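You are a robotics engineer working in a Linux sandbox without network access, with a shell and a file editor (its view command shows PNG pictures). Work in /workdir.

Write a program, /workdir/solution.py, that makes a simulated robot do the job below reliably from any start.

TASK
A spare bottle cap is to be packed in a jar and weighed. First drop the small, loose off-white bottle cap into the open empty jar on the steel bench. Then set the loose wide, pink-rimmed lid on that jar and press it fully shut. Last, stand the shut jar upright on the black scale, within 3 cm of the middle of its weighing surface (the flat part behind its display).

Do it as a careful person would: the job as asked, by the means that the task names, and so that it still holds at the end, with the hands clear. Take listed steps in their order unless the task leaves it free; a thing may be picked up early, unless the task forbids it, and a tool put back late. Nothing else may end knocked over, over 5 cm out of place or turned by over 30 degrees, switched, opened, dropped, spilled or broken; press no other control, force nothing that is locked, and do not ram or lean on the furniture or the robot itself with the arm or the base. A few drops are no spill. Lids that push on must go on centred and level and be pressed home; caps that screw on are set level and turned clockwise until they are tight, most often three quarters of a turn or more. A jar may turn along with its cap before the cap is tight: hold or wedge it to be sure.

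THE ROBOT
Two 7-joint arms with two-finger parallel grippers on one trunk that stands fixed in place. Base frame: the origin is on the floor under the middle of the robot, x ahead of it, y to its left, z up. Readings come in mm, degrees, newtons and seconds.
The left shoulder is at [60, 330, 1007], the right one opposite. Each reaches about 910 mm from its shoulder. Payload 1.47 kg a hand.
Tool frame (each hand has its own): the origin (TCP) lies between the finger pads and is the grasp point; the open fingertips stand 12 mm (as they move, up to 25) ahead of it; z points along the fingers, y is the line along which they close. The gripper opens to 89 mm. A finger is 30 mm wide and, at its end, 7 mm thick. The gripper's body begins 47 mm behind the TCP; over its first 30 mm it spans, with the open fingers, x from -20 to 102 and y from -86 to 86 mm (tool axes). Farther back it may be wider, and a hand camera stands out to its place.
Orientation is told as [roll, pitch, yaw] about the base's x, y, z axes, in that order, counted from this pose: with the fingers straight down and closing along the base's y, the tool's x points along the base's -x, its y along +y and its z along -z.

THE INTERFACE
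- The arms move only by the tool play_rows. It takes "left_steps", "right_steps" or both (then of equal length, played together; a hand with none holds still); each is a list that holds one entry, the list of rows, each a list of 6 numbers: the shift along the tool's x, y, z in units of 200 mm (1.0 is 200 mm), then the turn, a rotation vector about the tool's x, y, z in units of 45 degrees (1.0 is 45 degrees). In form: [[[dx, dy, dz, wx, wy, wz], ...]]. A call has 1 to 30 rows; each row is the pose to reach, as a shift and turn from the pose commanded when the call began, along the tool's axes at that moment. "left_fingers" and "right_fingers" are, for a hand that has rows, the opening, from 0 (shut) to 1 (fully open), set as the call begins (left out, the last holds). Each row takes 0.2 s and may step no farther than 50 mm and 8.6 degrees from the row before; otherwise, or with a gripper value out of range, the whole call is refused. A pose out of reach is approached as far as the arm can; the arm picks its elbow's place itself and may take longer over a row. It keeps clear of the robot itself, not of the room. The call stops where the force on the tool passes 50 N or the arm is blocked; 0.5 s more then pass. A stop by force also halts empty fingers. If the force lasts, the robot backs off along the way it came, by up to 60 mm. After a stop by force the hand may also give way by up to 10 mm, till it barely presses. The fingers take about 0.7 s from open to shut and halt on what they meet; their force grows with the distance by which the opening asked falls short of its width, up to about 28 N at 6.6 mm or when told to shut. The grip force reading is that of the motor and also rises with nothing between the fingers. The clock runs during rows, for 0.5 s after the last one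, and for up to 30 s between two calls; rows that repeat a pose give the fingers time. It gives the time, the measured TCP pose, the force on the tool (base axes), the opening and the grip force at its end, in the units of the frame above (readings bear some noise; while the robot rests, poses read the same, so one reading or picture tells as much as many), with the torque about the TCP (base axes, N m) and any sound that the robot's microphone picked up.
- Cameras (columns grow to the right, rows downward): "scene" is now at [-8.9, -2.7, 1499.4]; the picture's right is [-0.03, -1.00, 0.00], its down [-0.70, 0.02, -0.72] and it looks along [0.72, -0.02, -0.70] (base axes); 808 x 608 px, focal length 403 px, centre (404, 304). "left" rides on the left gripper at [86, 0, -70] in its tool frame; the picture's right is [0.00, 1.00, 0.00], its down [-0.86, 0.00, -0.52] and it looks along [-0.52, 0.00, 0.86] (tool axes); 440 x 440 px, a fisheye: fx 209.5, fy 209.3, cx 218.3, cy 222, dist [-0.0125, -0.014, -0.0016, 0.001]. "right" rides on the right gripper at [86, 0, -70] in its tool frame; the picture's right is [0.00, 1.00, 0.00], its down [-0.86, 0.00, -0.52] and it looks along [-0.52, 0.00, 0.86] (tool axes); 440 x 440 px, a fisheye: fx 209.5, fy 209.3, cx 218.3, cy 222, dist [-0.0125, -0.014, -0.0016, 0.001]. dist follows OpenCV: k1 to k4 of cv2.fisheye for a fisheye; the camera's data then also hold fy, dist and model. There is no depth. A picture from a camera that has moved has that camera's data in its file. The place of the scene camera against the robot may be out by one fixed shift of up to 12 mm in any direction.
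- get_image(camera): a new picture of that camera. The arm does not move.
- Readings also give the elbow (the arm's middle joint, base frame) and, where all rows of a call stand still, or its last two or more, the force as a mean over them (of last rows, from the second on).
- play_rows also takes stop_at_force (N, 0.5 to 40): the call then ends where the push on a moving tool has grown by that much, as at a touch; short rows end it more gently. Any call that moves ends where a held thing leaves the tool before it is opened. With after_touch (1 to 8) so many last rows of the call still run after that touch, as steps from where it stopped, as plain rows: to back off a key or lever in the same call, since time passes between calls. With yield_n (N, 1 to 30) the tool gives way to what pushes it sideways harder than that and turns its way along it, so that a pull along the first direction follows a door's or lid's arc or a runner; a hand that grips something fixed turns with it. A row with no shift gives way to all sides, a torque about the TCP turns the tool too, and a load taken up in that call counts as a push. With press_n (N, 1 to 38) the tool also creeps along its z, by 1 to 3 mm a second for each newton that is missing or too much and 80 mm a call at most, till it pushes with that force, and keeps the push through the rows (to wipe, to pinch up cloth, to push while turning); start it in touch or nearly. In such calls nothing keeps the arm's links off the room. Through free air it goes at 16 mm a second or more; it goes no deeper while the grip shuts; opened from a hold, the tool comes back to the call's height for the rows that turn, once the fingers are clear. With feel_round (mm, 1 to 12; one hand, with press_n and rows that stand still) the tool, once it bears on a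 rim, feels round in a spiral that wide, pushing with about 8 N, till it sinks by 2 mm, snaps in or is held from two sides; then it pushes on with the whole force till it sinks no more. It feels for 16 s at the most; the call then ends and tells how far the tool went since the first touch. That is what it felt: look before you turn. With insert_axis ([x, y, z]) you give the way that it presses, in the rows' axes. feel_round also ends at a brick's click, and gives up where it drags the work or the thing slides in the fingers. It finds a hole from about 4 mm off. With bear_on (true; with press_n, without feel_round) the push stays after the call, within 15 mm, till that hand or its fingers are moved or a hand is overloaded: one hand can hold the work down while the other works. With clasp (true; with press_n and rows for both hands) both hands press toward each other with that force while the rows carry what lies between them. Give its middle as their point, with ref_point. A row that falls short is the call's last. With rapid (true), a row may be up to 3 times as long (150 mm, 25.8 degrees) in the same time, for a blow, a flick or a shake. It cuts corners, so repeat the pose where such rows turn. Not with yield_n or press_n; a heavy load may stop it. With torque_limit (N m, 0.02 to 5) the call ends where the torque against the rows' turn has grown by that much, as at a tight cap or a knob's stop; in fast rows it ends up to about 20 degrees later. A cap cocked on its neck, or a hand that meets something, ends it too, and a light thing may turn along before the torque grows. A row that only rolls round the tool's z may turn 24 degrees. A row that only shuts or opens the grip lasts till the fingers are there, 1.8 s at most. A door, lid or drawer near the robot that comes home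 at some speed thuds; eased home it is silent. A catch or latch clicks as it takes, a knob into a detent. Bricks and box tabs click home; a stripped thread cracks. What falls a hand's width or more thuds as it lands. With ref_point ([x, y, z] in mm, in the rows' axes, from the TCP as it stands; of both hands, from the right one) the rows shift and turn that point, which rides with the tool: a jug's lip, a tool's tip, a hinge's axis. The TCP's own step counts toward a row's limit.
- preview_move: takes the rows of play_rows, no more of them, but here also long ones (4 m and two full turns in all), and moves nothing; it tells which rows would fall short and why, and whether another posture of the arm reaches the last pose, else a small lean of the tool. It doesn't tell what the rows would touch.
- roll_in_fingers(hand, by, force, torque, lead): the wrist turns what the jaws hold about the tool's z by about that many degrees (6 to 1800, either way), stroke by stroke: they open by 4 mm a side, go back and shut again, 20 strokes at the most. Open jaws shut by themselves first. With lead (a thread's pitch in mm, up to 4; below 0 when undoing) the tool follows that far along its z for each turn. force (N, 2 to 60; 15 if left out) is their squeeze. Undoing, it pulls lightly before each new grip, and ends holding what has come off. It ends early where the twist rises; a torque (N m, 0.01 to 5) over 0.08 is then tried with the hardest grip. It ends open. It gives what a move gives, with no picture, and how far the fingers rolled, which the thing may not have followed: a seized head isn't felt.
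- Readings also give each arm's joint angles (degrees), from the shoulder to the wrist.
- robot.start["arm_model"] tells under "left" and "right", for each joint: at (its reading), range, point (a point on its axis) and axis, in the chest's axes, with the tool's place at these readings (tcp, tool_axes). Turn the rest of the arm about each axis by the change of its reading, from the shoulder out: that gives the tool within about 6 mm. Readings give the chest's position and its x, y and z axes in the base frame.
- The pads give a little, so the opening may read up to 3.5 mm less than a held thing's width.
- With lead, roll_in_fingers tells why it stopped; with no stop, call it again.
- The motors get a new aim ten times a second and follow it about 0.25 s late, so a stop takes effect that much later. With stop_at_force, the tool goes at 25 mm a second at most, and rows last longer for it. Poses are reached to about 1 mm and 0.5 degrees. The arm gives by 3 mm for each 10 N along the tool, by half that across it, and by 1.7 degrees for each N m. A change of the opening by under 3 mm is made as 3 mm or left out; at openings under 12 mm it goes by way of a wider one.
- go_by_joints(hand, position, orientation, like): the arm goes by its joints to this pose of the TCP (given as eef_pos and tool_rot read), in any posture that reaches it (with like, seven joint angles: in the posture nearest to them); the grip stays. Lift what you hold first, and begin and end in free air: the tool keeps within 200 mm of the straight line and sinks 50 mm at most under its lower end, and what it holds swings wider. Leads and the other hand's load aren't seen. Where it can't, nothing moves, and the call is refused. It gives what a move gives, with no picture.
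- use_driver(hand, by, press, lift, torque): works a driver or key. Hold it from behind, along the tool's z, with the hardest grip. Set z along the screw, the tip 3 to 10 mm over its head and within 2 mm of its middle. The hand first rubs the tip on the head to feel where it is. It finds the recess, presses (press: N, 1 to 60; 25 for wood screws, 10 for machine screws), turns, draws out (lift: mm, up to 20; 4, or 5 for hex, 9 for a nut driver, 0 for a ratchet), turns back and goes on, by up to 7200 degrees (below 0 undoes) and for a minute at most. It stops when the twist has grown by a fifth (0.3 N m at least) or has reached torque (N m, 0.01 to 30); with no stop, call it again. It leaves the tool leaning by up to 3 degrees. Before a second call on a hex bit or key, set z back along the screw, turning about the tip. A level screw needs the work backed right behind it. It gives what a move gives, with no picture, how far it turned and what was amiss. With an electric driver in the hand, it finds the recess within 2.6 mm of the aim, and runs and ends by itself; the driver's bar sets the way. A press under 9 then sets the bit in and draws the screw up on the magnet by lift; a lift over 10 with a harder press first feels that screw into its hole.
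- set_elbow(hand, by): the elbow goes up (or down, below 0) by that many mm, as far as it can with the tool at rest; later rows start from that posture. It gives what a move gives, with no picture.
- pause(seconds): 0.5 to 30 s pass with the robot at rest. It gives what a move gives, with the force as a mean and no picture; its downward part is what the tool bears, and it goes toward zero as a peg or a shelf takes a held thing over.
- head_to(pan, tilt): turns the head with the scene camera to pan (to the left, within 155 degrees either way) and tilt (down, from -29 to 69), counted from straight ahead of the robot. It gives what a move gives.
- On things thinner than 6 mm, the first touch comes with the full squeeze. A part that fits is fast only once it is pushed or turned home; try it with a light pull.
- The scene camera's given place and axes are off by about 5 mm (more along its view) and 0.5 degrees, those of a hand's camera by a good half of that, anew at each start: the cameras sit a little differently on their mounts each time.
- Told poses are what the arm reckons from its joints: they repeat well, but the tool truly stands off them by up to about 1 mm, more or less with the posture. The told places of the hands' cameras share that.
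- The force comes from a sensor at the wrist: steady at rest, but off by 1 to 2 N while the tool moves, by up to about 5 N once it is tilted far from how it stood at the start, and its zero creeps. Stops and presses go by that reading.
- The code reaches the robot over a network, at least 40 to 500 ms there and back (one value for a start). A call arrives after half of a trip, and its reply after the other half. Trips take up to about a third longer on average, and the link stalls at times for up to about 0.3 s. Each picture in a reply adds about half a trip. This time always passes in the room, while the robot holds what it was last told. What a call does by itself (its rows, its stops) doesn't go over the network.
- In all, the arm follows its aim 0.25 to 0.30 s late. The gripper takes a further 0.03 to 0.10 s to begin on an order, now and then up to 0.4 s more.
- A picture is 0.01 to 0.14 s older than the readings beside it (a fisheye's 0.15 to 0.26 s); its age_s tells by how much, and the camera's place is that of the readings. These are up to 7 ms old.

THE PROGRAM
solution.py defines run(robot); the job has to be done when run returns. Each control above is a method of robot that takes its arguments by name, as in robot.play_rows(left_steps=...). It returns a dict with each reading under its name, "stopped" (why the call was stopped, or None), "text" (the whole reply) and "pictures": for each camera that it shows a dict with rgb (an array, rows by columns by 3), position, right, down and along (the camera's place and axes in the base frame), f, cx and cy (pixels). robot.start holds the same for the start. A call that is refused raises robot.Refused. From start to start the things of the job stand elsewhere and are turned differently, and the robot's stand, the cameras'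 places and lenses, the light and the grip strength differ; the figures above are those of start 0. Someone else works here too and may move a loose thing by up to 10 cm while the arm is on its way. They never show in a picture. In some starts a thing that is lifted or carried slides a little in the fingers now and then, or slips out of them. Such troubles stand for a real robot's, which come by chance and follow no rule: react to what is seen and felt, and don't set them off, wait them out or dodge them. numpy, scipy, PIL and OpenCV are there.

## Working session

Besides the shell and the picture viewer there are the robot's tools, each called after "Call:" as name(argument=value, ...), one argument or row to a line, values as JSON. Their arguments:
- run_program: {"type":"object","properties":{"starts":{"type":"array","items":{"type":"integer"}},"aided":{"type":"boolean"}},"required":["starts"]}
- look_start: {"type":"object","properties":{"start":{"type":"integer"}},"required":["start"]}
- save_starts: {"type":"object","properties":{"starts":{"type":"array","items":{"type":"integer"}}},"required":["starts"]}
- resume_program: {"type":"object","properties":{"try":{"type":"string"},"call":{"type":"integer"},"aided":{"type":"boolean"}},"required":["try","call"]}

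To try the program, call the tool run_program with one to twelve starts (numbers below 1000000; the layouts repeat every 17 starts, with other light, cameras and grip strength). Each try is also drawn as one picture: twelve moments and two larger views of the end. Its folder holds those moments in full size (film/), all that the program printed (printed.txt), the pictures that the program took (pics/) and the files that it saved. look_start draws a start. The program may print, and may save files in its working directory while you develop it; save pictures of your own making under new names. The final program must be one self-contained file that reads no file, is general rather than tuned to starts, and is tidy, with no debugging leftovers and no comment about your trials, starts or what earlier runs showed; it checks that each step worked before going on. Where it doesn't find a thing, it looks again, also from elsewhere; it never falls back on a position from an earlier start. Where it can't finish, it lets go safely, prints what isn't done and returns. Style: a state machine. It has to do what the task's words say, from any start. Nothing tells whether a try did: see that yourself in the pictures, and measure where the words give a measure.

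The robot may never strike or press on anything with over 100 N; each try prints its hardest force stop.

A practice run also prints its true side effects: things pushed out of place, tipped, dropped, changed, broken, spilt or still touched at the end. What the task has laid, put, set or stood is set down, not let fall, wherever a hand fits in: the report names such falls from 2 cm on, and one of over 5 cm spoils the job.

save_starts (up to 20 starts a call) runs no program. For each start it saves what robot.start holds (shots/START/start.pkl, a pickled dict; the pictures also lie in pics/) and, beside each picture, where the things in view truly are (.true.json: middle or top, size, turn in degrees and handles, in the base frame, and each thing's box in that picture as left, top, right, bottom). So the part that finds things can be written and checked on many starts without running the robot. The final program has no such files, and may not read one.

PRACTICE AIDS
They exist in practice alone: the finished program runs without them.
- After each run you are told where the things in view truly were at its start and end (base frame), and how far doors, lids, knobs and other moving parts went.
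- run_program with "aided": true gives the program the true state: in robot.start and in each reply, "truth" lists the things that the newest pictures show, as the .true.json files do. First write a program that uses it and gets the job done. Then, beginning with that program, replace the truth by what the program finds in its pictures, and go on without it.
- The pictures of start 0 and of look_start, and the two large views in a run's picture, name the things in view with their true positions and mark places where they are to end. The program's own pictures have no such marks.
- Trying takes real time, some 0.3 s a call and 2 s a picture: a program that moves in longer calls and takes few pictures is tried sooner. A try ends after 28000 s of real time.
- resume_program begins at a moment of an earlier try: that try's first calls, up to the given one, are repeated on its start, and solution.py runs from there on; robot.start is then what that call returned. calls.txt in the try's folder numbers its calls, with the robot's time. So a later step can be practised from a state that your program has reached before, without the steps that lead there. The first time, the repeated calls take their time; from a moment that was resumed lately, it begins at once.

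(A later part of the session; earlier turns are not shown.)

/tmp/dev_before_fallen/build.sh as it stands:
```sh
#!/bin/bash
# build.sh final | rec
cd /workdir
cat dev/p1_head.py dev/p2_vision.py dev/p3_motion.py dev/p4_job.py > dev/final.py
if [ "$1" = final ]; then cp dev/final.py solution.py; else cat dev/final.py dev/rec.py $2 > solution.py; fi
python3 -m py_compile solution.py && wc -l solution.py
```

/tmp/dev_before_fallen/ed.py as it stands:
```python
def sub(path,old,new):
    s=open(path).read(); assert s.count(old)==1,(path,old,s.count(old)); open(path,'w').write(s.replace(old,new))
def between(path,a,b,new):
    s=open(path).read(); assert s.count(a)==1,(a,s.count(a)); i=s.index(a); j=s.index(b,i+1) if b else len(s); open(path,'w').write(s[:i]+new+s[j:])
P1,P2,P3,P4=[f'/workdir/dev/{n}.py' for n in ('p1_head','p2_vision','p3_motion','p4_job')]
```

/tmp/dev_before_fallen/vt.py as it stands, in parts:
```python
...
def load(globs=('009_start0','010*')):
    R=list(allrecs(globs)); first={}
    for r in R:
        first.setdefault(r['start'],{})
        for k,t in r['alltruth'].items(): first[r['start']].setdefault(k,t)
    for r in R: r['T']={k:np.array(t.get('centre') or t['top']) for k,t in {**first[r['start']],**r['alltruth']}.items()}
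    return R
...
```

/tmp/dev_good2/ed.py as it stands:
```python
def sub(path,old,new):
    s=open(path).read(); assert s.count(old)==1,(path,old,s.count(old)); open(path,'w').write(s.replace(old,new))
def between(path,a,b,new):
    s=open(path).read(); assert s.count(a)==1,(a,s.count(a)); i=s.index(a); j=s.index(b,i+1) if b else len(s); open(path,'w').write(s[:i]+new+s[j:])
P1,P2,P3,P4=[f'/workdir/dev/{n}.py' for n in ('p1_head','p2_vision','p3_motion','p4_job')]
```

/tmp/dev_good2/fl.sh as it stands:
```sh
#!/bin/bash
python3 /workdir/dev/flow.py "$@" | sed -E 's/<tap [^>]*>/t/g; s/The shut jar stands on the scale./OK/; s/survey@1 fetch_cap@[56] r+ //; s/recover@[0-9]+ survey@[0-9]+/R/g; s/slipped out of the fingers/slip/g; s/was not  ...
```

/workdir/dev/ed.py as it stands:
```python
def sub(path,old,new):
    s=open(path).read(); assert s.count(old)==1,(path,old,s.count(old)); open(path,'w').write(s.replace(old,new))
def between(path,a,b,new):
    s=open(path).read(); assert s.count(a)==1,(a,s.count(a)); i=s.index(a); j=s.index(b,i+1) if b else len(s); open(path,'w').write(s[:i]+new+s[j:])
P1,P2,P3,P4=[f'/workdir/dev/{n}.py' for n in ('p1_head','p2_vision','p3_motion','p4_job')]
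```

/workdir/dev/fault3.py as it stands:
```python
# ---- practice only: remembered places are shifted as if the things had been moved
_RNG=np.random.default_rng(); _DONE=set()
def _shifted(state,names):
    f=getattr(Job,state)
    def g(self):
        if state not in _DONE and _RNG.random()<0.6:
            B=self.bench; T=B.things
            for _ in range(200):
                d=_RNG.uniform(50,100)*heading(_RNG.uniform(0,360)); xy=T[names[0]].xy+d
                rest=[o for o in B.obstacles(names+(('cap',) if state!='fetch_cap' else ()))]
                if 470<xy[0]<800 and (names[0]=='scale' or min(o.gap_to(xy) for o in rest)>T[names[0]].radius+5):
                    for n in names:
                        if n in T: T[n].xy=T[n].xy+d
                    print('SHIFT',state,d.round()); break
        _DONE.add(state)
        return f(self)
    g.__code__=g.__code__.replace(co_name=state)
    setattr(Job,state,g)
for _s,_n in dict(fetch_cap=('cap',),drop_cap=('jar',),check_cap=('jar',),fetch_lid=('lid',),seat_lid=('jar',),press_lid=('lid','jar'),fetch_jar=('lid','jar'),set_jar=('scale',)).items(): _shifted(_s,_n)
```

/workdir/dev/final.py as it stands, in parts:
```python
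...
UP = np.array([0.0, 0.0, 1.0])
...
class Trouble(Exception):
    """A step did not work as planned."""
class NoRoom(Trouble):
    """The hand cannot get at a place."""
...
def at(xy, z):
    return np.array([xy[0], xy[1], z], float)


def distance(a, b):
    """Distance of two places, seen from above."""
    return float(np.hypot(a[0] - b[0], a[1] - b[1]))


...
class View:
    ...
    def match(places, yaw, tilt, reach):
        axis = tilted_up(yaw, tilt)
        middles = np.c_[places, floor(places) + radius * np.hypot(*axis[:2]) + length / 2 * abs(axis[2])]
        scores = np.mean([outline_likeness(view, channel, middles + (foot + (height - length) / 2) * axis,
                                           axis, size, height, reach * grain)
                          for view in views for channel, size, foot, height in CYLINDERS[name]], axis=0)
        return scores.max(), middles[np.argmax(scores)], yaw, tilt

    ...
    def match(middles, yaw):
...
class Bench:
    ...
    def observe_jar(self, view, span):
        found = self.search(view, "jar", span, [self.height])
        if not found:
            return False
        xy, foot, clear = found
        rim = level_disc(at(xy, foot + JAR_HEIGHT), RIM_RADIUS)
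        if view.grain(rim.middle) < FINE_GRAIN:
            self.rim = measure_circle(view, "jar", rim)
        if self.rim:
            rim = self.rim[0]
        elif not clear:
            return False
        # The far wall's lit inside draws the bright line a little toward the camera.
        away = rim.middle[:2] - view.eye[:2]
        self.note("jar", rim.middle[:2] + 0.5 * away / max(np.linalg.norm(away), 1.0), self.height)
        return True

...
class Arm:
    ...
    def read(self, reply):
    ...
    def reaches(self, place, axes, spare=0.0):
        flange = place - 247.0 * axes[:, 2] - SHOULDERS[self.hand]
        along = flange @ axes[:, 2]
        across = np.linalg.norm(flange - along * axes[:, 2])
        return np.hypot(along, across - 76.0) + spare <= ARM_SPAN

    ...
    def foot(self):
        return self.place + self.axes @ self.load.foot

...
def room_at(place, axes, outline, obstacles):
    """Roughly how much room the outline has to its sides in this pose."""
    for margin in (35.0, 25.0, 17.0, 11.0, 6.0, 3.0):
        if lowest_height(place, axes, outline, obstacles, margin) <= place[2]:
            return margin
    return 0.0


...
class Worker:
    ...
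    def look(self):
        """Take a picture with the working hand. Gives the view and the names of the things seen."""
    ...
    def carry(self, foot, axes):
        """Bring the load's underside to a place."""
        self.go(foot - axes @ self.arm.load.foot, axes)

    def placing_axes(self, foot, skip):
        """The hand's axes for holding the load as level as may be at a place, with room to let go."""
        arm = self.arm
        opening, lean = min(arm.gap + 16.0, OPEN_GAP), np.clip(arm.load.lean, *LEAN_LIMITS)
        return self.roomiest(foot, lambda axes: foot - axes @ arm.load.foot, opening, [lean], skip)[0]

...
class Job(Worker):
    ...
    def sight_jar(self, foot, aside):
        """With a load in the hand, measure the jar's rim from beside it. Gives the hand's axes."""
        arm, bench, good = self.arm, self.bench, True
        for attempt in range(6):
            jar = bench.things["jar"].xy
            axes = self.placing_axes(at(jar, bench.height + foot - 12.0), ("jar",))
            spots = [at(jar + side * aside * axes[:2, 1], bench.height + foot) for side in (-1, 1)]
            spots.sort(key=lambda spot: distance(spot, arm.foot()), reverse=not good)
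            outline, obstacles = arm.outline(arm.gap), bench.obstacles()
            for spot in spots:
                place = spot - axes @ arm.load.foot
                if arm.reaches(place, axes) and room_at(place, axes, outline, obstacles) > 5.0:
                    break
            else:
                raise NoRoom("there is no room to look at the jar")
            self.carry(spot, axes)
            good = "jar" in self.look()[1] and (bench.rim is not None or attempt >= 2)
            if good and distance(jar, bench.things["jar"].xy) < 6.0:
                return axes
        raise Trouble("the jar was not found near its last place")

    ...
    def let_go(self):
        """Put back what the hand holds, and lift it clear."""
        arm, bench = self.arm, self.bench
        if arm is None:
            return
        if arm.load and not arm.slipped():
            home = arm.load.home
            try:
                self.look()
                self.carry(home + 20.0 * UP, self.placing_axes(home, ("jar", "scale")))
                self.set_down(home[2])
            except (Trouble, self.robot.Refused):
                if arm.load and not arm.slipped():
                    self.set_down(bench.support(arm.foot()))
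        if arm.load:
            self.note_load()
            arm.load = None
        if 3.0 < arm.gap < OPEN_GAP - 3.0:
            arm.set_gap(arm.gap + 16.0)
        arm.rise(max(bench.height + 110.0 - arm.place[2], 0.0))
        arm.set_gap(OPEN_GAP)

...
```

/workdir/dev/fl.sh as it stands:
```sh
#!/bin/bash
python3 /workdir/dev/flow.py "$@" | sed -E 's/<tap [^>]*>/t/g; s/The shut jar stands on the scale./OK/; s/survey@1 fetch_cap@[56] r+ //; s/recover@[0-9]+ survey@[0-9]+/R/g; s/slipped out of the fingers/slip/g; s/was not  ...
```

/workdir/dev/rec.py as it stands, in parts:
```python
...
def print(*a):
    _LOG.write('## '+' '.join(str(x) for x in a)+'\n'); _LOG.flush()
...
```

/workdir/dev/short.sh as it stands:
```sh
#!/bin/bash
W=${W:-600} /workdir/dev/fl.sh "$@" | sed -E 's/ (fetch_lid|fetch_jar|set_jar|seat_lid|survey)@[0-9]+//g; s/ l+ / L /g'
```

Call:
run_program(
  starts=[152,153,156,158,160,162,149,148],
  aided=true,
)

```text
start 152: the program ran to its end; ended at 168 s after 132 calls; force stops 0; side effects: none; picture: runs/024_start152/film.png
truly, at the start (base frame, mm): aloe gel cap middle [570.0, -300.0, 889.0], turned 180.0 degrees; used cream jar middle [633.0, -87.0, 905.0], turned 43.0 degrees; kitchen scale pan top [666.0, 100.0, 898.0], turned -90.0 degrees; kitchen scale tare button middle [562.0, 45.0, 899.0], slid to -0.0 (shut 0.0, open 2.0); lid middle [638.0, -410.0, 1081.0], turned -85.0 degrees; kitchen scale middle [648.0, 100.0, 889.0], turned -90.0 degrees; aloe gel flip lid middle [570.0, -300.0, 902.0], turned to -0.0 degrees (shut 0.0, open 150.0); lid middle [580.0, -200.0, 885.0], turned 180.0 degrees
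truly, at the end (base frame, mm): used cream jar middle [667.0, 101.0, 923.0], turned 58.0 degrees; kitchen scale pan top [666.0, 100.0, 898.0], turned -90.0 degrees; lid middle [638.0, -410.0, 1081.0], turned -85.0 degrees; mouthwash bottle middle [638.0, -410.0, 986.0], turned -85.0 degrees; stacking box middle [678.0, 470.0, 970.0], turned -90.0 degrees
truly, parts that move: kitchen scale tare button slides from 0 (shut) to 2 (open) mm: -0 at the start, -0 to -0 on the way, -0 at the end; aloe gel flip lid turns from 0 (shut) to 150 (open) degrees: -0 at the start, -0 to 0.1 on the way, -0 at the end; shampoo bottle flip lid turns from 0 (shut) to 150 (open) degrees: -0 at the start, -0 to -0 on the way, -0 at the end; right bench drawer slides from 0 (shut) to 360 (open) mm: 0 at the start, 0 to 0 on the way, 0 at the end; middle bench drawer slides from 0 (shut) to 360 (open) mm: 0 at the start, 0 to 0 on the way, 0 at the end

start 153: the program ran to its end; ended at 253 s after 147 calls; force stops 0; side effects: none; picture: runs/024_start153/film.png
truly, at the start (base frame, mm): aloe gel cap middle [570.0, -252.0, 889.0], turned 180.0 degrees; used cream jar middle [547.0, -4.0, 905.0], turned -95.0 degrees; kitchen scale pan top [666.0, 148.0, 898.0], turned -90.0 degrees; lid middle [638.0, -362.0, 1081.0], turned -85.0 degrees; kitchen scale tare button middle [562.0, 93.0, 899.0], slid to -0.0 (shut 0.0, open 2.0); aloe gel flip lid middle [570.0, -252.0, 902.0], turned to -0.0 degrees (shut 0.0, open 150.0); lid middle [580.0, -152.0, 885.0], turned 180.0 degrees; mouthwash bottle middle [638.0, -362.0, 986.0], turned -85.0 degrees; kitchen scale middle [648.0, 148.0, 889.0], turned -90.0 degrees
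truly, at the end (base frame, mm): used cream jar middle [666.0, 147.0, 923.0], turned -78.0 degrees; kitchen scale pan top [666.0, 148.0, 898.0], turned -90.0 degrees; lid middle [638.0, -362.0, 1081.0], turned -85.0 degrees; mouthwash bottle middle [638.0, -362.0, 986.0], turned -85.0 degrees; stacking box middle [678.0, 518.0, 970.0], turned -90.0 degrees
truly, parts that move: kitchen scale tare button slides from 0 (shut) to 2 (open) mm: -0 at the start, -0 to -0 on the way, -0 at the end; aloe gel flip lid turns from 0 (shut) to 150 (open) degrees: -0 at the start, -0 to -0 on the way, -0 at the end; shampoo bottle flip lid turns from 0 (shut) to 150 (open) degrees: -0 at the start, -0 to -0 on the way, -0 at the end; right bench drawer slides from 0 (shut) to 360 (open) mm: 0 at the start, 0 to 0 on the way, 0 at the end; middle bench drawer slides from 0 (shut) to 360 (open) mm: 0 at the start, 0 to 0 on the way, 0 at the end

start 156: the program ran to its end; ended at 300 s after 203 calls; force stops 0; side effects: none; picture: runs/024_start156/film.png
truly, at the start (base frame, mm): aloe gel cap middle [620.0, -221.0, 889.0], turned 180.0 degrees; used cream jar middle [631.0, 42.0, 905.0], turned 175.0 degrees; kitchen scale pan top [716.0, 179.0, 898.0], turned -90.0 degrees; lid middle [688.0, -331.0, 1081.0], turned -85.0 degrees; aloe gel flip lid middle [620.0, -221.0, 902.0], turned to -0.0 degrees (shut 0.0, open 150.0); lid middle [630.0, -121.0, 885.0], turned 180.0 degrees
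truly, at the end (base frame, mm): used cream jar middle [715.0, 176.0, 923.0], turned -165.0 degrees; kitchen scale pan top [716.0, 179.0, 898.0], turned -90.0 degrees; lid middle [688.0, -331.0, 1081.0], turned -85.0 degrees; mouthwash bottle middle [688.0, -331.0, 986.0], turned -85.0 degrees
truly, parts that move: aloe gel flip lid turns from 0 (shut) to 150 (open) degrees: -0 at the start, -0 to -0 on the way, -0 at the end; shampoo bottle flip lid turns from 0 (shut) to 150 (open) degrees: -0 at the start, -0 to -0 on the way, -0 at the end; right bench drawer slides from 0 (shut) to 360 (open) mm: 0 at the start, 0 to 0 on the way, 0 at the end; middle bench drawer slides from 0 (shut) to 360 (open) mm: 0 at the start, 0 to 0 on the way, 0 at the end; kitchen scale tare button slides from 0 (shut) to 2 (open) mm: -0 at the start, -0 to -0 on the way, -0 at the end

start 158: the program ran to its end; ended at 270 s after 207 calls; force stops 0; side effects: none; picture: runs/024_start158/film.png
truly, at the start (base frame, mm): aloe gel cap middle [570.0, -321.0, 889.0], turned 180.0 degrees; used cream jar middle [616.0, -78.0, 905.0], turned 116.0 degrees; kitchen scale pan top [666.0, 79.0, 898.0], turned -90.0 degrees; kitchen scale tare button middle [562.0, 24.0, 899.0], slid to -0.0 (shut 0.0, open 2.0); kitchen scale middle [648.0, 79.0, 889.0], turned -90.0 degrees; lid middle [638.0, -431.0, 1081.0], turned -85.0 degrees; lid middle [580.0, -221.0, 885.0], turned 180.0 degrees; aloe gel flip lid middle [570.0, -321.0, 902.0], turned to -0.0 degrees (shut 0.0, open 150.0)
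truly, at the end (base frame, mm): aloe gel cap middle [670.0, 75.0, 911.0], turned -82.0 degrees; used cream jar middle [670.0, 76.0, 923.0], turned 126.0 degrees; kitchen scale pan top [666.0, 79.0, 898.0], turned -90.0 degrees; lid middle [638.0, -431.0, 1081.0], turned -85.0 degrees; mouthwash bottle middle [638.0, -431.0, 986.0], turned -85.0 degrees; stacking box middle [678.0, 449.0, 970.0], turned -90.0 degrees
truly, parts that move: kitchen scale tare button slides from 0 (shut) to 2 (open) mm: -0 at the start, -0 to -0 on the way, -0 at the end; aloe gel flip lid turns from 0 (shut) to 150 (open) degrees: -0 at the start, -0 to -0 on the way, -0 at the end; shampoo bottle flip lid turns from 0 (shut) to 150 (open) degrees: -0 at the start, -0 to -0 on the way, -0 at the end; right bench drawer slides from 0 (shut) to 360 (open) mm: 0 at the start, 0 to 0 on the way, 0 at the end; middle bench drawer slides from 0 (shut) to 360 (open) mm: 0 at the start, 0 to 0 on the way, 0 at the end

start 160: the program ran to its end; ended at 299 s after 193 calls; force stops 0; side effects: none; picture: runs/024_start160/film.png
truly, at the start (base frame, mm): aloe gel cap middle [663.0, -160.0, 889.0], turned 180.0 degrees; used cream jar middle [676.0, 37.0, 905.0], turned -80.0 degrees; kitchen scale pan top [759.0, 240.0, 898.0], turned -90.0 degrees; kitchen scale tare button middle [655.0, 185.0, 899.0], slid to -0.0 (shut 0.0, open 2.0); lid middle [731.0, -270.0, 1081.0], turned -85.0 degrees; aloe gel flip lid middle [663.0, -160.0, 902.0], turned to -0.0 degrees (shut 0.0, open 150.0)
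truly, at the end (base frame, mm): used cream jar middle [757.0, 239.0, 923.0], turned -67.0 degrees; kitchen scale pan top [759.0, 240.0, 898.0], turned -90.0 degrees; lid middle [731.0, -270.0, 1081.0], turned -85.0 degrees
truly, parts that move: kitchen scale tare button slides from 0 (shut) to 2 (open) mm: -0 at the start, -0 to -0 on the way, -0 at the end; aloe gel flip lid turns from 0 (shut) to 150 (open) degrees: -0 at the start, -0 to -0 on the way, -0 at the end; shampoo bottle flip lid turns from 0 (shut) to 150 (open) degrees: -0 at the start, -0 to -0 on the way, -0 at the end; right bench drawer slides from 0 (shut) to 360 (open) mm: 0 at the start, 0 to 0 on the way, 0 at the end; middle bench drawer slides from 0 (shut) to 360 (open) mm: 0 at the start, 0 to 0 on the way, 0 at the end; left bench drawer slides from 0 (shut) to 360 (open) mm: 0 at the start, 0 to 0 on the way, 0 at the end

start 162: the program ran to its end; ended at 386 s after 279 calls; force stops 0; side effects: none; picture: runs/024_start162/film.png
truly, at the start (base frame, mm): aloe gel cap middle [570.0, -255.0, 889.0], turned 180.0 degrees; used cream jar middle [608.0, -28.0, 905.0], turned 84.0 degrees; kitchen scale pan top [666.0, 145.0, 898.0], turned -90.0 degrees; lid middle [638.0, -365.0, 1081.0], turned -85.0 degrees; kitchen scale tare button middle [562.0, 90.0, 899.0], slid to -0.0 (shut 0.0, open 2.0); aloe gel flip lid middle [570.0, -255.0, 902.0], turned to -0.0 degrees (shut 0.0, open 150.0); lid middle [580.0, -155.0, 885.0], turned 180.0 degrees; mouthwash bottle middle [638.0, -365.0, 986.0], turned -85.0 degrees; kitchen scale middle [648.0, 145.0, 889.0], turned -90.0 degrees; shampoo bottle flip lid middle [770.0, -275.0, 1080.0], turned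 to -0.0 degrees (shut 0.0, open 150.0)
truly, at the end (base frame, mm): used cream jar middle [665.0, 146.0, 923.0], turned 104.0 degrees; kitchen scale pan top [666.0, 145.0, 898.0], turned -90.0 degrees; lid middle [638.0, -365.0, 1081.0], turned -85.0 degrees; mouthwash bottle middle [638.0, -365.0, 986.0], turned -85.0 degrees; stacking box middle [678.0, 515.0, 970.0], turned -90.0 degrees
truly, parts that move: kitchen scale tare button slides from 0 (shut) to 2 (open) mm: -0 at the start, -0 to -0 on the way, -0 at the end; aloe gel flip lid turns from 0 (shut) to 150 (open) degrees: -0 at the start, -0 to 0.1 on the way, -0 at the end; shampoo bottle flip lid turns from 0 (shut) to 150 (open) degrees: -0 at the start, -0 to -0 on the way, -0 at the end; right bench drawer slides from 0 (shut) to 360 (open) mm: 0 at the start, 0 to 0 on the way, 0 at the end; middle bench drawer slides from 0 (shut) to 360 (open) mm: 0 at the start, 0 to 0 on the way, 0 at the end

start 149: the program ran to its end; ended at 242 s after 175 calls; force stops 0; side effects: none; picture: runs/024_start149/film.png
truly, at the start (base frame, mm): aloe gel cap middle [571.0, -160.0, 889.0], turned 180.0 degrees; used cream jar middle [613.0, 69.0, 905.0], turned 69.0 degrees; kitchen scale pan top [667.0, 240.0, 898.0], turned -90.0 degrees; lid middle [639.0, -270.0, 1081.0], turned -85.0 degrees; aloe gel flip lid middle [571.0, -160.0, 902.0], turned to -0.0 degrees (shut 0.0, open 150.0); kitchen scale tare button middle [563.0, 185.0, 899.0], slid to -0.0 (shut 0.0, open 2.0); lid middle [581.0, -60.0, 885.0], turned 180.0 degrees; mouthwash bottle middle [639.0, -270.0, 986.0], turned -85.0 degrees; kitchen scale middle [649.0, 240.0, 889.0], turned -90.0 degrees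; shampoo bottle middle [771.0, -180.0, 977.0], turned -180.0 degrees
truly, at the end (base frame, mm): used cream jar middle [667.0, 238.0, 923.0], turned 72.0 degrees; kitchen scale pan top [667.0, 240.0, 898.0], turned -90.0 degrees; lid middle [639.0, -270.0, 1081.0], turned -85.0 degrees; mouthwash bottle middle [639.0, -270.0, 986.0], turned -85.0 degrees; kitchen scale tare button middle [563.0, 185.0, 899.0], slid to -0.0 (shut 0.0, open 2.0); lid middle [667.0, 238.0, 947.0], turned -154.0 degrees
truly, parts that move: aloe gel flip lid turns from 0 (shut) to 150 (open) degrees: -0 at the start, -0 to -0 on the way, -0 at the end; kitchen scale tare button slides from 0 (shut) to 2 (open) mm: -0 at the start, -0 to -0 on the way, -0 at the end; shampoo bottle flip lid turns from 0 (shut) to 150 (open) degrees: -0 at the start, -0 to -0 on the way, -0 at the end; right bench drawer slides from 0 (shut) to 360 (open) mm: 0 at the start, 0 to 0 on the way, 0 at the end; middle bench drawer slides from 0 (shut) to 360 (open) mm: 0 at the start, 0 to 0 on the way, 0 at the end; left bench drawer slides from 0 (shut) to 360 (open) mm: 0 at the start, 0 to 0 on the way, 0 at the end

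start 148: the program ran to its end; ended at 261 s after 170 calls; force stops 0; side effects: none; picture: runs/024_start148/film.png
truly, at the start (base frame, mm): aloe gel cap middle [520.0, -210.0, 889.0], turned 180.0 degrees; used cream jar middle [560.0, 12.0, 905.0], turned 157.0 degrees; kitchen scale pan top [616.0, 190.0, 898.0], turned -90.0 degrees; kitchen scale tare button middle [512.0, 135.0, 899.0], slid to -0.0 (shut 0.0, open 2.0); lid middle [588.0, -320.0, 1081.0], turned -85.0 degrees; aloe gel flip lid middle [520.0, -210.0, 902.0], turned to -0.0 degrees (shut 0.0, open 150.0); kitchen scale middle [598.0, 190.0, 889.0], turned -90.0 degrees; lid middle [530.0, -110.0, 885.0], turned 180.0 degrees; mouthwash bottle middle [588.0, -320.0, 986.0], turned -85.0 degrees; shampoo bottle flip lid middle [720.0, -230.0, 1080.0], turned to -0.0 degrees (shut 0.0, open 150.0); shampoo bottle middle [720.0, -230.0, 977.0], turned 180.0 degrees
truly, at the end (base frame, mm): used cream jar middle [619.0, 191.0, 923.0], turned 172.0 degrees; kitchen scale pan top [616.0, 190.0, 898.0], turned -90.0 degrees; lid middle [588.0, -320.0, 1081.0], turned -85.0 degrees; mouthwash bottle middle [588.0, -320.0, 986.0], turned -85.0 degrees; stacking box middle [628.0, 560.0, 970.0], turned -90.0 degrees; lid middle [619.0, 191.0, 946.0], turned -91.0 degrees; kitchen scale tare button middle [512.0, 135.0, 899.0], slid to -0.0 (shut 0.0, open 2.0); shampoo bottle flip lid middle [720.0, -230.0, 1080.0], turned to -0.0 degrees (shut 0.0, open 150.0)
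truly, parts that move: kitchen scale tare button slides from 0 (shut) to 2 (open) mm: -0 at the start, -0 to -0 on the way, -0 at the end; aloe gel flip lid turns from 0 (shut) to 150 (open) degrees: -0 at the start, -0 to 0.1 on the way, -0 at the end; shampoo bottle flip lid turns from 0 (shut) to 150 (open) degrees: -0 at the start, -0 to -0 on the way, -0 at the end; right bench drawer slides from 0 (shut) to 360 (open) mm: 0 at the start, 0 to 0 on the way, 0 at the end; middle bench drawer slides from 0 (shut) to 360 (open) mm: 0 at the start, 0 to 0 on the way, 0 at the end; left bench drawer slides from 0 (shut) to 360 (open) mm: 0 at the start, 0 to 0 on the way, 0 at the end
```

```bash
cd /workdir; W=1000 dev/short.sh 024 | sed 's/SHIFT //g'
```

```text
024_148 <fetch_cap [-51 -0]> fetch_cap@6 rrrrrrr <drop_cap [42 42]> <fetch_lid [-44 -67]> <seat_lid [60 55]> <right hand has no room to work there> move_jar@75 t SNAP L <set_jar [-56 23]> <OK> <t 260.4 calls 170>
024_149 <fetch_cap [-24 -64]> fetch_cap@5 rrrrrrr <drop_cap [-29 53]> <check_cap [-65 -63]> <fetch_lid [-28 57]> <seat_lid [ 11 -98]> t <press_lid [-78 23]> SNAP <fetch_jar [-50 -66]> <right hand did not get where it was sent> R L <set_jar [ 83 -18]> <left hand has no room to work there> move_jar@130 <OK> <t 242.1 calls 175>
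024_152 <fetch_cap [ -6 -76]> fetch_cap@5 rrrrrrr <drop_cap [34 47]> <check_cap [ 49 -30]> t t t SNAP <fetch_jar [59 54]> L <set_jar [-29 -81]> <OK> <t 167.7 calls 132>
024_153 <fetch_cap [-32 -44]> fetch_cap@5 rrrrrrr <cap slip> find_fallen@38 <fallen cap 4 0.7 [ 693.9 -196.9 892.5] -9 0.0> take_fallen_cap@46 <fetch_lid [ 17 -60]> t t <press_lid [ 71 -15]> SNAP <fetch_jar [-64 -56]> L <OK> <t 252.2 calls 147>
024_156 <drop_cap [69 21]> <right hand has no room to work there> move_jar@43 fetch_cap@63 <check_cap [-57 13]> <fetch_lid [-61 -36]> <seat_lid [ 47 -47]> t SNAP <fetch_jar [ 97 -12]> L <set_jar [92 -1]> <scale nf> R <OK> <t 299.6 calls 203>
024_158 <drop_cap [ 61 -64]> t t t t t t t t t t t t t t t t t t t SNAP <fetch_jar [-83 -7]> <set_jar [-62 4]> <OK> <t 270.0 calls 207>
024_160 <drop_cap [-16 48]> <fetch_lid [-96 24]> <seat_lid [68 60]> <right hand has no room to work there> move_jar@72 t SNAP <fetch_jar [ 15 -52]> L <set_jar [-80 10]> <scale nf> R <OK> <t 298.4 calls 193>
024_162 <drop_cap [-76 -12]> <check_cap [-81 46]> <fetch_lid [-80 21]> <seat_lid [-64 10]> <jar nf> R L <lid nf> find_fallen@116 <fallen lid 3 0.6 [ 596.9 -126.3 912.5] 222 56.0> set_upright@122 t t t t t t t t <press_lid [-48 -70]> SNAP <fetch_jar [ 10 -59]> <set_jar [-33 65]> <right hand has no room to work there> R L <OK> <t 385.8 calls 279>
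```

```bash
cd /workdir; n=$(grep -n 'SHIFT seat_lid' runs/024_start162/log.txt | cut -d: -f1); sed -n "$n,$((n+42))p" runs/024_start162/log.txt | grep -v '^   load' | sed -E 's/, /,/g; s/seat_lid\/(seat_lid\/)?//; s/ F\[.*//; s/cap\[[^]]*\](tNone)?//; s/tNone//g' | cut -c1-150
```

```text
## SHIFT seat_lid [-64.  10.]
65 sight_jar/carry/go t93.3 r [565.8,-102.4,957.9] [-0.2,-0.1,15.1]
66 sight_jar/look PIC right t0 lid[565,-103,944]t1 jar[608,-28,905]t0 ale[648,145,889]t0
   saw  missed ['jar'] j0.13 j0.29
67 sight_jar/carry/go t96.4 r [520.7,66.7,957.7] [-0.2,-0.1,15.1]
68 sight_jar/look PIC right t0 lid[520,67,944]t1 jar[608,-28,905]t0 ale[648,145,889]t0
   saw  missed ['jar'] j0.17 j0.46
69 sight_jar/carry/go t99.6 r [565.8,-103.1,957.1] [0.0,0.2,14.7]
70 sight_jar/look PIC right t0 lid[565,-103,944]t0 jar[608,-28,905]t0 ale[648,145,889]t0
   saw  missed ['jar'] j0.10 j0.29
71 sight_jar/carry/go t102.7 r [521.2,67.0,957.8] [0.2,-0.2,14.8]
72 sight_jar/look PIC right t0 lid[521,67,944]t0 jar[608,-28,905]t0 ale[648,145,889]t0
   saw  missed ['jar'] j0.14 j0.48
73 sight_jar/carry/go t105.9 r [566.4,-103.5,957.7] [-0.3,0.0,14.8]
74 sight_jar/look PIC right t0 lid[566,-104,944]t1 jar[608,-28,905]t0 ale[648,145,889]t0
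   saw  missed ['jar'] j0.12 j0.42
75 sight_jar/carry/go t109.0 r [521.2,66.5,957.9] [0.1,-0.1,14.8]
76 sight_jar/look PIC right t0 lid[520,66,945]t0 jar[608,-28,905]t0 ale[648,145,889]t0
   saw  missed ['jar'] j0.12 j0.45
## SEAT_LID: the jar was not found near its last place
77 recover/let_go/look PIC right t0 lid[520,66,945]t0 jar[608,-28,905]t0 ale[648,145,889]t0
   saw  missed ['jar'] j0.14 j0.49
78 recover/let_go/carry/go t114.2 r [589.0,-148.2,945.8] [-0.2,-2.3,1.3]
79 recover/let_go/set_down/lower t115.4 r [589.0,-148.8,946.4] [-0.4,-2.2,1.2]
80 recover/let_go/set_down PIC right t6 lid[590,-149,934]t15 jar[569,-155,907]t6 ale[648,145,889]t0
81 recover/let_go/set_down/lower t117.0 r [589.9,-149.0,946.6] [-0.4,-2.1,1.2]
82 recover/let_go/set_down PIC right t7 lid[590,-149,934]t15 jar[569,-155,908]t7 ale[648,145,889]t0
83 recover/let_go/set_down/set_gap t118.7 r [589.4,-149.1,945.5] [-0.4,-2.1,1.2]
84 recover/let_go/set_down/rise/move t120.0 r [589.0,-149.0,966.2] [-0.4,-2.1,1.2]
85 recover/let_go/rise/move t121.3 r [588.8,-148.9,989.9] [-0.4,-2.1,1.2]
86 recover/let_go/set_gap t122.2 r [588.9,-149.0,989.7] [-0.4,-2.1,1.2]
87 recover/look PIC right t0 lid[597,-126,913]t59 jar[570,-154,905]t0 ale[648,145,889]t0
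   saw  missed ['jar','lid'] l0.21 l0.30 l0.41 l0.25 l0.21 l0.29 l0.40 l0.26 l-0.01 l0.11 l0.13 j0.13 j0.49
88 survey/overviews/leave/go t125.2 r [420.0,-149.3,1140.1] [0.0,-0.2,-3.2]
```

```bash
cd /workdir/dev; cat > /tmp/e6.py <<'E'
exec(open('/workdir/dev/ed.py').read())
between(P4,'''        arm, bench, good = self.arm, self.bench, True''','''        raise Trouble("the jar was not found near''','''        arm, bench, failed = self.arm, self.bench, Counter()
        for attempt in range(8):
            jar, spots = bench.things["jar"].xy, {}
            axes = self.placing_axes(at(jar, bench.height + foot - 12.0), ("jar",))
            outline, obstacles = arm.outline(arm.gap), bench.obstacles()
            # The load hides what lies beyond it, so there are also two places further out.
            for ahead, side in product((0.0, 75.0), (-aside, aside)):
                spot = at(jar + axes[:2, :2] @ (-ahead, side), bench.height + foot)
                place = spot - axes @ arm.load.foot
                if arm.reaches(place, axes) and room_at(place, axes, outline, obstacles) > 5.0:
                    spots[ahead, side] = spot
            if not spots:
                raise NoRoom("there is no room to look at the jar")
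            choice = min(spots, key=lambda key: (failed[key], key[0], distance(spots[key], arm.foot())))
            self.carry(spots[choice], axes)
            _, seen = self.look()
            failed[choice] += 1
            if distance(jar, bench.things["jar"].xy) > 6.0:
                failed.clear()
            elif "jar" in seen and (bench.rim or attempt >= 2):
                return axes
''')
sub(P4,'''                self.carry(home + 20.0 * UP, self.placing_axes(home, ("jar", "scale")))
''','''                above = at(home, max(arm.foot()[2], home[2] + 20.0))
                self.carry(above, self.placing_axes(home, ("jar", "scale")))
''')
E
python3 /tmp/e6.py; cd ..; for d in 024_start158 021_start141 022_start148 024_start162; do grep '## tap' runs/$d/log.txt | sed -E 's/## tap //; s/ +/ /g; s/\[ /[/' | tr '\n' ' '; echo; done; grep -E 'tap.*PIC' runs/024_start158/log.txt | sed -E 's/.*lid(\[[^]]*\])t([0-9.]+) jar(\[[^]]*\]).*/\1\2\3/; s/, /,/g' | tr '\n' ' '; grep -A1 'sight_jar.*PIC' runs/024_start158/log.txt | grep saw | tail -3;  grep -A2 'seat_lid.*sight_jar.*PIC' runs/024_start158/log.txt | grep saw
```

```text
[0.8 0.1 48.7] [0.5 -0.5 48.8] [-0.3 0.5 48.9] [-0.3 -0.5 48.4] [-0.4 0.4 49. ] [-0.6 0.2 49.1] [1.2 0.5 48.9] [-0.7 -0.9 49. ] [-0.6 1.6 49.2] [1.8 -1.4 49. ] [-0.2 0.1 49.1] [0.6 -0. 49.1] [-0.5 0.3 48.9] [0.4 -0.4 48.4] [-0.3 -0.2 49.1] [0.4 1.4 48.8] [-0.3 -0.9 48.9] [-1.5 1.4 49. ] [0.7 0. 44.9] 
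[0.2 0.5 48.8] [0.3 0.1 48.8] [0.5 0.1 48.6] [-0.4 -0.1 48.9] [-0.6 -0.7 49.1] [0.2 -1. 48.6] [-0.7 1.3 48.6] [2.2 -0.7 48.7] [-1.9 1. 48.7] [1.5 0.8 44.3] 
[-0.2 0.5 48.8] [0.6 -0.6 48.6] [0.2 0.2 48.5] [0.5 0.4 48.4] [-1.1 -0.4 48.5] [-0.4 -0. 48.6] [0.4 -0.7 48.7] [-0.1 1.4 48.7] [-0.8 -1.1 48.7] [1.2 0.9 48.6] [0.7 0.6 44.2] 
[-0.3 -0.4 49. ] [0.6 0.6 49. ] [1.2 -0.5 49.1] [-0.7 0.1 49.2] [0. 0.9 49. ] [-0. -0.7 49.4] [-0.2 0. 48.9] [-0.9 1.1 44.5] 
[616,-79,934]0[616,-78,905] [616,-79,934]0[616,-78,905] [615,-78,934]0[616,-78,905] [615,-79,934]0[616,-78,905] [615,-78,934]0[616,-78,905] [615,-79,934]0[616,-79,905] [617,-78,934]0[616,-78,905] [615,-80,934]1[616,-78,905] [615,-77,934]0[616,-79,905] [617,-80,934]0[616,-78,905] [615,-78,934]0[616,-79,905] [616,-78,934]0[616,-79,905] [615,-78,934]0[616,-79,905] [616,-79,934]0[616,-78,905] [615,-79,934]0[616,-79,905] [616,-77,934]0[616,-79,905] [615,-79,934]0[616,-79,905] [614,-77,934]0[616,-79,905] [616,-78,930]1[616,-79,905]    saw jar[615.2 -77.8] lid[ 580.6 -220.7]h-0.5t3.5 missed [] l0.90 j0.09 j0.75
   saw jar[615.6 -77.2] lid[ 580.5 -220.7]h0.5t0.3 missed [] l0.89 j0.63 j0.63
   saw jar[615.1 -77.7] missed [] j0.72
   saw jar[615.  -77.6] missed [] j0.72
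```

```bash
cd /workdir; python3 - <<'E'
import glob,re,numpy as np
S=[];N=[]
for f in sorted(glob.glob('runs/01[569]_*/log.txt')+glob.glob('runs/02*/log.txt')):
    n=0;yaw=0;h='r'
    for l in open(f):
        m=re.match(r'\d+ .*tap/lower\S* t\S+ (\w) \[.*?\] \[.*?, .*?, (.*?)\]',l)
        if m: h=m[1];yaw=float(m[2])
        if l.startswith('## tap ['):
            v=np.array(l[8:l.index(']')].split(),float); n+=1
            if v[2]<46.3:
                c,s=np.cos(np.radians(yaw)),np.sin(np.radians(yaw))
                S.append([v[0]*c+v[1]*s,-v[0]*s+v[1]*c,h=='l',n]); n=0
S=np.array(S); np.set_printoptions(precision=2,suppress=True)
for k in (0,1):
    A=S[S[:,2]==k]; print('left' if k else 'right',len(A),A[:,:2].mean(0),A[:,:2].std(0),'taps',A[:,3].mean(),np.sort(A[:,3])[-8:],(A[:,3]==1).mean()); B=A[A[:,3]>2]; print('  late',len(B),B[:,:2].mean(0),B[:,:2].std(0))
E
```

```text
right 70 [0.18 0.  ] [0.52 0.42] taps 2.914285714285714 [ 8.  8.  8. 10. 11. 14. 17. 19.] 0.5571428571428572
  late 22 [ 0.31 -0.04] [0.73 0.57]
left 8 [ 0.15 -0.09] [0.32 0.43] taps 2.125 [1. 1. 1. 1. 1. 1. 4. 7.] 0.75
  late 2 [ 0.61 -0.16] [0.22 0.76]
```

```bash
cd /workdir/dev; sed -i 's/rim.middle\[:2\] + 0.5 \* away/rim.middle[:2] + 0.75 * away/' p2_vision.py; sed -i 's/_RNG.random()<0.6/_RNG.random()<(1.0 if state in ("seat_lid","drop_cap") else 0.3)/' fault3.py; ./build.sh rec dev/fault3.py; python3 - <<'E'
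import ast,re,collections
src=open('/workdir/dev/final.py').read(); t=ast.parse(src)
words=collections.Counter(re.findall(r'[A-Za-z_]\w*',src))
names=set()
for n in ast.walk(t):
    if isinstance(n,(ast.FunctionDef,ast.ClassDef)): names.add(n.name)
    elif isinstance(n,ast.Name) and isinstance(n.ctx,ast.Store): names.add(n.id)
    elif isinstance(n,ast.Attribute) and isinstance(n.ctx,ast.Store): names.add(n.attr)
    elif isinstance(n,ast.alias): names.add((n.asname or n.name).split('.')[0])
print('once:',[n for n in names if words[n]==1])
for f in ast.walk(t):
    if isinstance(f,ast.FunctionDef):
        st={n.id for n in ast.walk(f) if isinstance(n,ast.Name) and isinstance(n.ctx,ast.Store)}|{a.arg for a in f.args.args}
        ld={n.id for n in ast.walk(f) if isinstance(n,ast.Name) and isinstance(n.ctx,ast.Load)}
        if st-ld-{'_','self'}: print(f.name,st-ld-{'_','self'})
print(max(map(len,src.splitlines())))
E
```

```text
1681 solution.py
once: ['seat_lid', 'set_jar', 'recover', 'check_jar', 'take_fallen_cap', 'check_cap', 'press_lid', 'drop_cap', 'fetch_jar', 'move_jar', 'fetch_cap', 'survey', 'set_upright', 'fetch_lid']
107
```

Call:
run_program(
  starts=[162,160,156,151,150,147],
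  aided=true,
)

```text
start 162: the program ran to its end; ended at 224 s after 164 calls; force stops 0; side effects: none; picture: runs/025_start162/film.png
truly, at the start (base frame, mm): aloe gel cap middle [570.0, -255.0, 889.0], turned 180.0 degrees; used cream jar middle [608.0, -28.0, 905.0], turned 84.0 degrees; kitchen scale pan top [666.0, 145.0, 898.0], turned -90.0 degrees; lid middle [638.0, -365.0, 1081.0], turned -85.0 degrees; kitchen scale tare button middle [562.0, 90.0, 899.0], slid to -0.0 (shut 0.0, open 2.0); aloe gel flip lid middle [570.0, -255.0, 902.0], turned to -0.0 degrees (shut 0.0, open 150.0); lid middle [580.0, -155.0, 885.0], turned 180.0 degrees; mouthwash bottle middle [638.0, -365.0, 986.0], turned -85.0 degrees; kitchen scale middle [648.0, 145.0, 889.0], turned -90.0 degrees; shampoo bottle flip lid middle [770.0, -275.0, 1080.0], turned to -0.0 degrees (shut 0.0, open 150.0)
truly, at the end (base frame, mm): used cream jar middle [666.0, 144.0, 923.0], turned 100.0 degrees; kitchen scale pan top [666.0, 145.0, 898.0], turned -90.0 degrees; lid middle [638.0, -365.0, 1081.0], turned -85.0 degrees; mouthwash bottle middle [638.0, -365.0, 986.0], turned -85.0 degrees; stacking box middle [678.0, 515.0, 970.0], turned -90.0 degrees
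truly, parts that move: kitchen scale tare button slides from 0 (shut) to 2 (open) mm: -0 at the start, -0 to -0 on the way, -0 at the end; aloe gel flip lid turns from 0 (shut) to 150 (open) degrees: -0 at the start, -0 to 0.1 on the way, -0 at the end; shampoo bottle flip lid turns from 0 (shut) to 150 (open) degrees: -0 at the start, -0 to -0 on the way, -0 at the end; right bench drawer slides from 0 (shut) to 360 (open) mm: 0 at the start, 0 to 0 on the way, 0 at the end; middle bench drawer slides from 0 (shut) to 360 (open) mm: 0 at the start, 0 to 0 on the way, 0 at the end

start 160: the program ran to its end; ended at 197 s after 128 calls; force stops 0; side effects: none; picture: runs/025_start160/film.png
truly, at the start (base frame, mm): aloe gel cap middle [663.0, -160.0, 889.0], turned 180.0 degrees; used cream jar middle [676.0, 37.0, 905.0], turned -80.0 degrees; kitchen scale pan top [759.0, 240.0, 898.0], turned -90.0 degrees; kitchen scale tare button middle [655.0, 185.0, 899.0], slid to -0.0 (shut 0.0, open 2.0); lid middle [731.0, -270.0, 1081.0], turned -85.0 degrees; aloe gel flip lid middle [663.0, -160.0, 902.0], turned to -0.0 degrees (shut 0.0, open 150.0)
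truly, at the end (base frame, mm): used cream jar middle [760.0, 240.0, 923.0], turned -64.0 degrees; kitchen scale pan top [759.0, 240.0, 898.0], turned -90.0 degrees; lid middle [731.0, -270.0, 1081.0], turned -85.0 degrees
truly, parts that move: kitchen scale tare button slides from 0 (shut) to 2 (open) mm: -0 at the start, -0 to -0 on the way, -0 at the end; aloe gel flip lid turns from 0 (shut) to 150 (open) degrees: -0 at the start, -0 to 0.1 on the way, -0 at the end; shampoo bottle flip lid turns from 0 (shut) to 150 (open) degrees: -0 at the start, -0 to -0 on the way, -0 at the end; right bench drawer slides from 0 (shut) to 360 (open) mm: 0 at the start, 0 to 0 on the way, 0 at the end; middle bench drawer slides from 0 (shut) to 360 (open) mm: 0 at the start, 0 to 0 on the way, 0 at the end; left bench drawer slides from 0 (shut) to 360 (open) mm: 0 at the start, 0 to 0 on the way, 0 at the end

start 156: the program ran to its end; ended at 235 s after 163 calls; force stops 0; side effects: none; picture: runs/025_start156/film.png
truly, at the start (base frame, mm): aloe gel cap middle [620.0, -221.0, 889.0], turned 180.0 degrees; used cream jar middle [631.0, 42.0, 905.0], turned 175.0 degrees; kitchen scale pan top [716.0, 179.0, 898.0], turned -90.0 degrees; lid middle [688.0, -331.0, 1081.0], turned -85.0 degrees; aloe gel flip lid middle [620.0, -221.0, 902.0], turned to -0.0 degrees (shut 0.0, open 150.0); lid middle [630.0, -121.0, 885.0], turned 180.0 degrees
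truly, at the end (base frame, mm): used cream jar middle [714.0, 177.0, 923.0], turned -170.0 degrees; kitchen scale pan top [716.0, 179.0, 898.0], turned -90.0 degrees; lid middle [688.0, -331.0, 1081.0], turned -85.0 degrees; mouthwash bottle middle [688.0, -331.0, 986.0], turned -85.0 degrees
truly, parts that move: aloe gel flip lid turns from 0 (shut) to 150 (open) degrees: -0 at the start, -0 to -0 on the way, -0 at the end; shampoo bottle flip lid turns from 0 (shut) to 150 (open) degrees: -0 at the start, -0 to -0 on the way, -0 at the end; right bench drawer slides from 0 (shut) to 360 (open) mm: 0 at the start, 0 to 0 on the way, 0 at the end; middle bench drawer slides from 0 (shut) to 360 (open) mm: 0 at the start, 0 to 0 on the way, 0 at the end; kitchen scale tare button slides from 0 (shut) to 2 (open) mm: -0 at the start, -0 to -0 on the way, -0 at the end

start 151: the program ran to its end; ended at 172 s after 130 calls; force stops 0; side effects: none; picture: runs/025_start151/film.png
truly, at the start (base frame, mm): aloe gel cap middle [570.0, -177.0, 889.0], turned 180.0 degrees; used cream jar middle [591.0, 64.0, 905.0], turned 82.0 degrees; kitchen scale pan top [666.0, 223.0, 898.0], turned -90.0 degrees; lid middle [638.0, -287.0, 1081.0], turned -85.0 degrees; aloe gel flip lid middle [570.0, -177.0, 902.0], turned to -0.0 degrees (shut 0.0, open 150.0); kitchen scale tare button middle [562.0, 168.0, 899.0], slid to -0.0 (shut 0.0, open 2.0); lid middle [580.0, -77.0, 885.0], turned 180.0 degrees; mouthwash bottle middle [638.0, -287.0, 986.0], turned -85.0 degrees; shampoo bottle flip lid middle [770.0, -197.0, 1080.0], turned to -0.0 degrees (shut 0.0, open 150.0); kitchen scale middle [648.0, 223.0, 889.0], turned -90.0 degrees
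truly, at the end (base frame, mm): used cream jar middle [666.0, 223.0, 923.0], turned 99.0 degrees; kitchen scale pan top [666.0, 223.0, 898.0], turned -90.0 degrees; lid middle [638.0, -287.0, 1081.0], turned -85.0 degrees; mouthwash bottle middle [638.0, -287.0, 986.0], turned -85.0 degrees; kitchen scale tare button middle [562.0, 168.0, 899.0], slid to -0.0 (shut 0.0, open 2.0)
truly, parts that move: aloe gel flip lid turns from 0 (shut) to 150 (open) degrees: -0 at the start, -0 to 0.1 on the way, -0 at the end; kitchen scale tare button slides from 0 (shut) to 2 (open) mm: -0 at the start, -0 to -0 on the way, -0 at the end; shampoo bottle flip lid turns from 0 (shut) to 150 (open) degrees: -0 at the start, -0 to -0 on the way, -0 at the end; right bench drawer slides from 0 (shut) to 360 (open) mm: 0 at the start, 0 to 0 on the way, 0 at the end; middle bench drawer slides from 0 (shut) to 360 (open) mm: 0 at the start, 0 to 0 on the way, 0 at the end

start 150: the program ran to its end; ended at 184 s after 142 calls; force stops 0; side effects: none; picture: runs/025_start150/film.png
truly, at the start (base frame, mm): aloe gel cap middle [570.0, -238.0, 889.0], turned 180.0 degrees; used cream jar middle [628.0, -9.0, 905.0], turned -48.0 degrees; kitchen scale pan top [666.0, 162.0, 898.0], turned -90.0 degrees; lid middle [638.0, -348.0, 1081.0], turned -85.0 degrees; kitchen scale tare button middle [562.0, 107.0, 899.0], slid to -0.0 (shut 0.0, open 2.0); aloe gel flip lid middle [570.0, -238.0, 902.0], turned to -0.0 degrees (shut 0.0, open 150.0); lid middle [580.0, -138.0, 885.0], turned 180.0 degrees; mouthwash bottle middle [638.0, -348.0, 986.0], turned -85.0 degrees; kitchen scale middle [648.0, 162.0, 889.0], turned -90.0 degrees; shampoo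 bottle flip lid middle [770.0, -258.0, 1080.0], turned to -0.0 degrees (shut 0.0, open 150.0)
truly, at the end (base frame, mm): used cream jar middle [666.0, 162.0, 923.0], turned -33.0 degrees; kitchen scale pan top [666.0, 162.0, 898.0], turned -90.0 degrees; lid middle [638.0, -348.0, 1081.0], turned -85.0 degrees; mouthwash bottle middle [638.0, -348.0, 986.0], turned -85.0 degrees; stacking box middle [678.0, 532.0, 970.0], turned -90.0 degrees
truly, parts that move: kitchen scale tare button slides from 0 (shut) to 2 (open) mm: -0 at the start, -0 to -0 on the way, -0 at the end; aloe gel flip lid turns from 0 (shut) to 150 (open) degrees: -0 at the start, -0 to 0.1 on the way, -0 at the end; shampoo bottle flip lid turns from 0 (shut) to 150 (open) degrees: -0 at the start, -0 to -0 on the way, -0 at the end; right bench drawer slides from 0 (shut) to 360 (open) mm: 0 at the start, 0 to 0 on the way, 0 at the end; middle bench drawer slides from 0 (shut) to 360 (open) mm: 0 at the start, 0 to 0 on the way, 0 at the end

start 147: the program ran to its end; ended at 232 s after 174 calls; force stops 0; side effects: none; picture: runs/025_start147/film.png
truly, at the start (base frame, mm): aloe gel cap middle [570.0, -287.0, 889.0], turned 180.0 degrees; used cream jar middle [590.0, -94.0, 905.0], turned -97.0 degrees; kitchen scale pan top [666.0, 113.0, 898.0], turned -90.0 degrees; kitchen scale tare button middle [562.0, 58.0, 899.0], slid to -0.0 (shut 0.0, open 2.0); lid middle [638.0, -397.0, 1081.0], turned -85.0 degrees; kitchen scale middle [648.0, 113.0, 889.0], turned -90.0 degrees; aloe gel flip lid middle [570.0, -287.0, 902.0], turned to -0.0 degrees (shut 0.0, open 150.0); lid middle [580.0, -187.0, 885.0], turned 180.0 degrees; mouthwash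 bottle middle [638.0, -397.0, 986.0], turned -85.0 degrees
truly, at the end (base frame, mm): used cream jar middle [665.0, 119.0, 923.0], turned -72.0 degrees; kitchen scale pan top [667.0, 119.0, 898.0], turned -92.0 degrees; lid middle [638.0, -397.0, 1081.0], turned -85.0 degrees; mouthwash bottle middle [638.0, -397.0, 986.0], turned -85.0 degrees; stacking box middle [678.0, 483.0, 970.0], turned -90.0 degrees
truly, parts that move: kitchen scale tare button slides from 0 (shut) to 2 (open) mm: -0 at the start, -0 to -0 on the way, -0 at the end; aloe gel flip lid turns from 0 (shut) to 150 (open) degrees: -0 at the start, -0 to -0 on the way, -0 at the end; shampoo bottle flip lid turns from 0 (shut) to 150 (open) degrees: -0 at the start, -0 to -0 on the way, -0 at the end; right bench drawer slides from 0 (shut) to 360 (open) mm: 0 at the start, 0 to 0 on the way, 0 at the end; middle bench drawer slides from 0 (shut) to 360 (open) mm: 0 at the start, 0 to 0 on the way, 0 at the end; left bench drawer slides from 0 (shut) to 360 (open) mm: 0 at the start, 0 to 0 on the way, 0 at the end
```

```bash
cd /workdir; W=1000 dev/short.sh 025 | sed 's/SHIFT //g'
```

```text
025_147 <fetch_cap [56 16]> fetch_cap@5 rrrrrrr <drop_cap [-65 35]> <seat_lid [81 18]> <right hand has no room to work there> move_jar@77 t SNAP L <set_jar [17 58]> <OK> <t 231.5 calls 174>
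025_150 <drop_cap [-60 -11]> <seat_lid [-43 -42]> t t t t SNAP L <OK> <t 183.4 calls 142>
025_151 <fetch_cap [ 35 -41]> fetch_cap@5 rrrrrrr <drop_cap [-41 -41]> <check_cap [-37 -68]> <fetch_lid [-74 -60]> <seat_lid [-73 20]> t <press_lid [-23 -68]> SNAP L <OK> <t 171.8 calls 130>
025_156 <drop_cap [ 51 -86]> <check_cap [-18 -80]> <seat_lid [ 83 -25]> <right hand has no room to work there> move_jar@72 t SNAP L <OK> <t 235.1 calls 163>
025_160 <drop_cap [-24 60]> <check_cap [-37 48]> <seat_lid [ 18 -95]> t SNAP L <set_jar [-70 -51]> <OK> <t 196.8 calls 128>
025_162 <fetch_cap [-45 -22]> fetch_cap@5 rrrrrrr <drop_cap [-73 -13]> <check_cap [62 22]> <seat_lid [ -4 -61]> t SNAP L <set_jar [79 43]> <left hand has no room to work there> move_jar@119 <OK> <t 223.9 calls 164>
```

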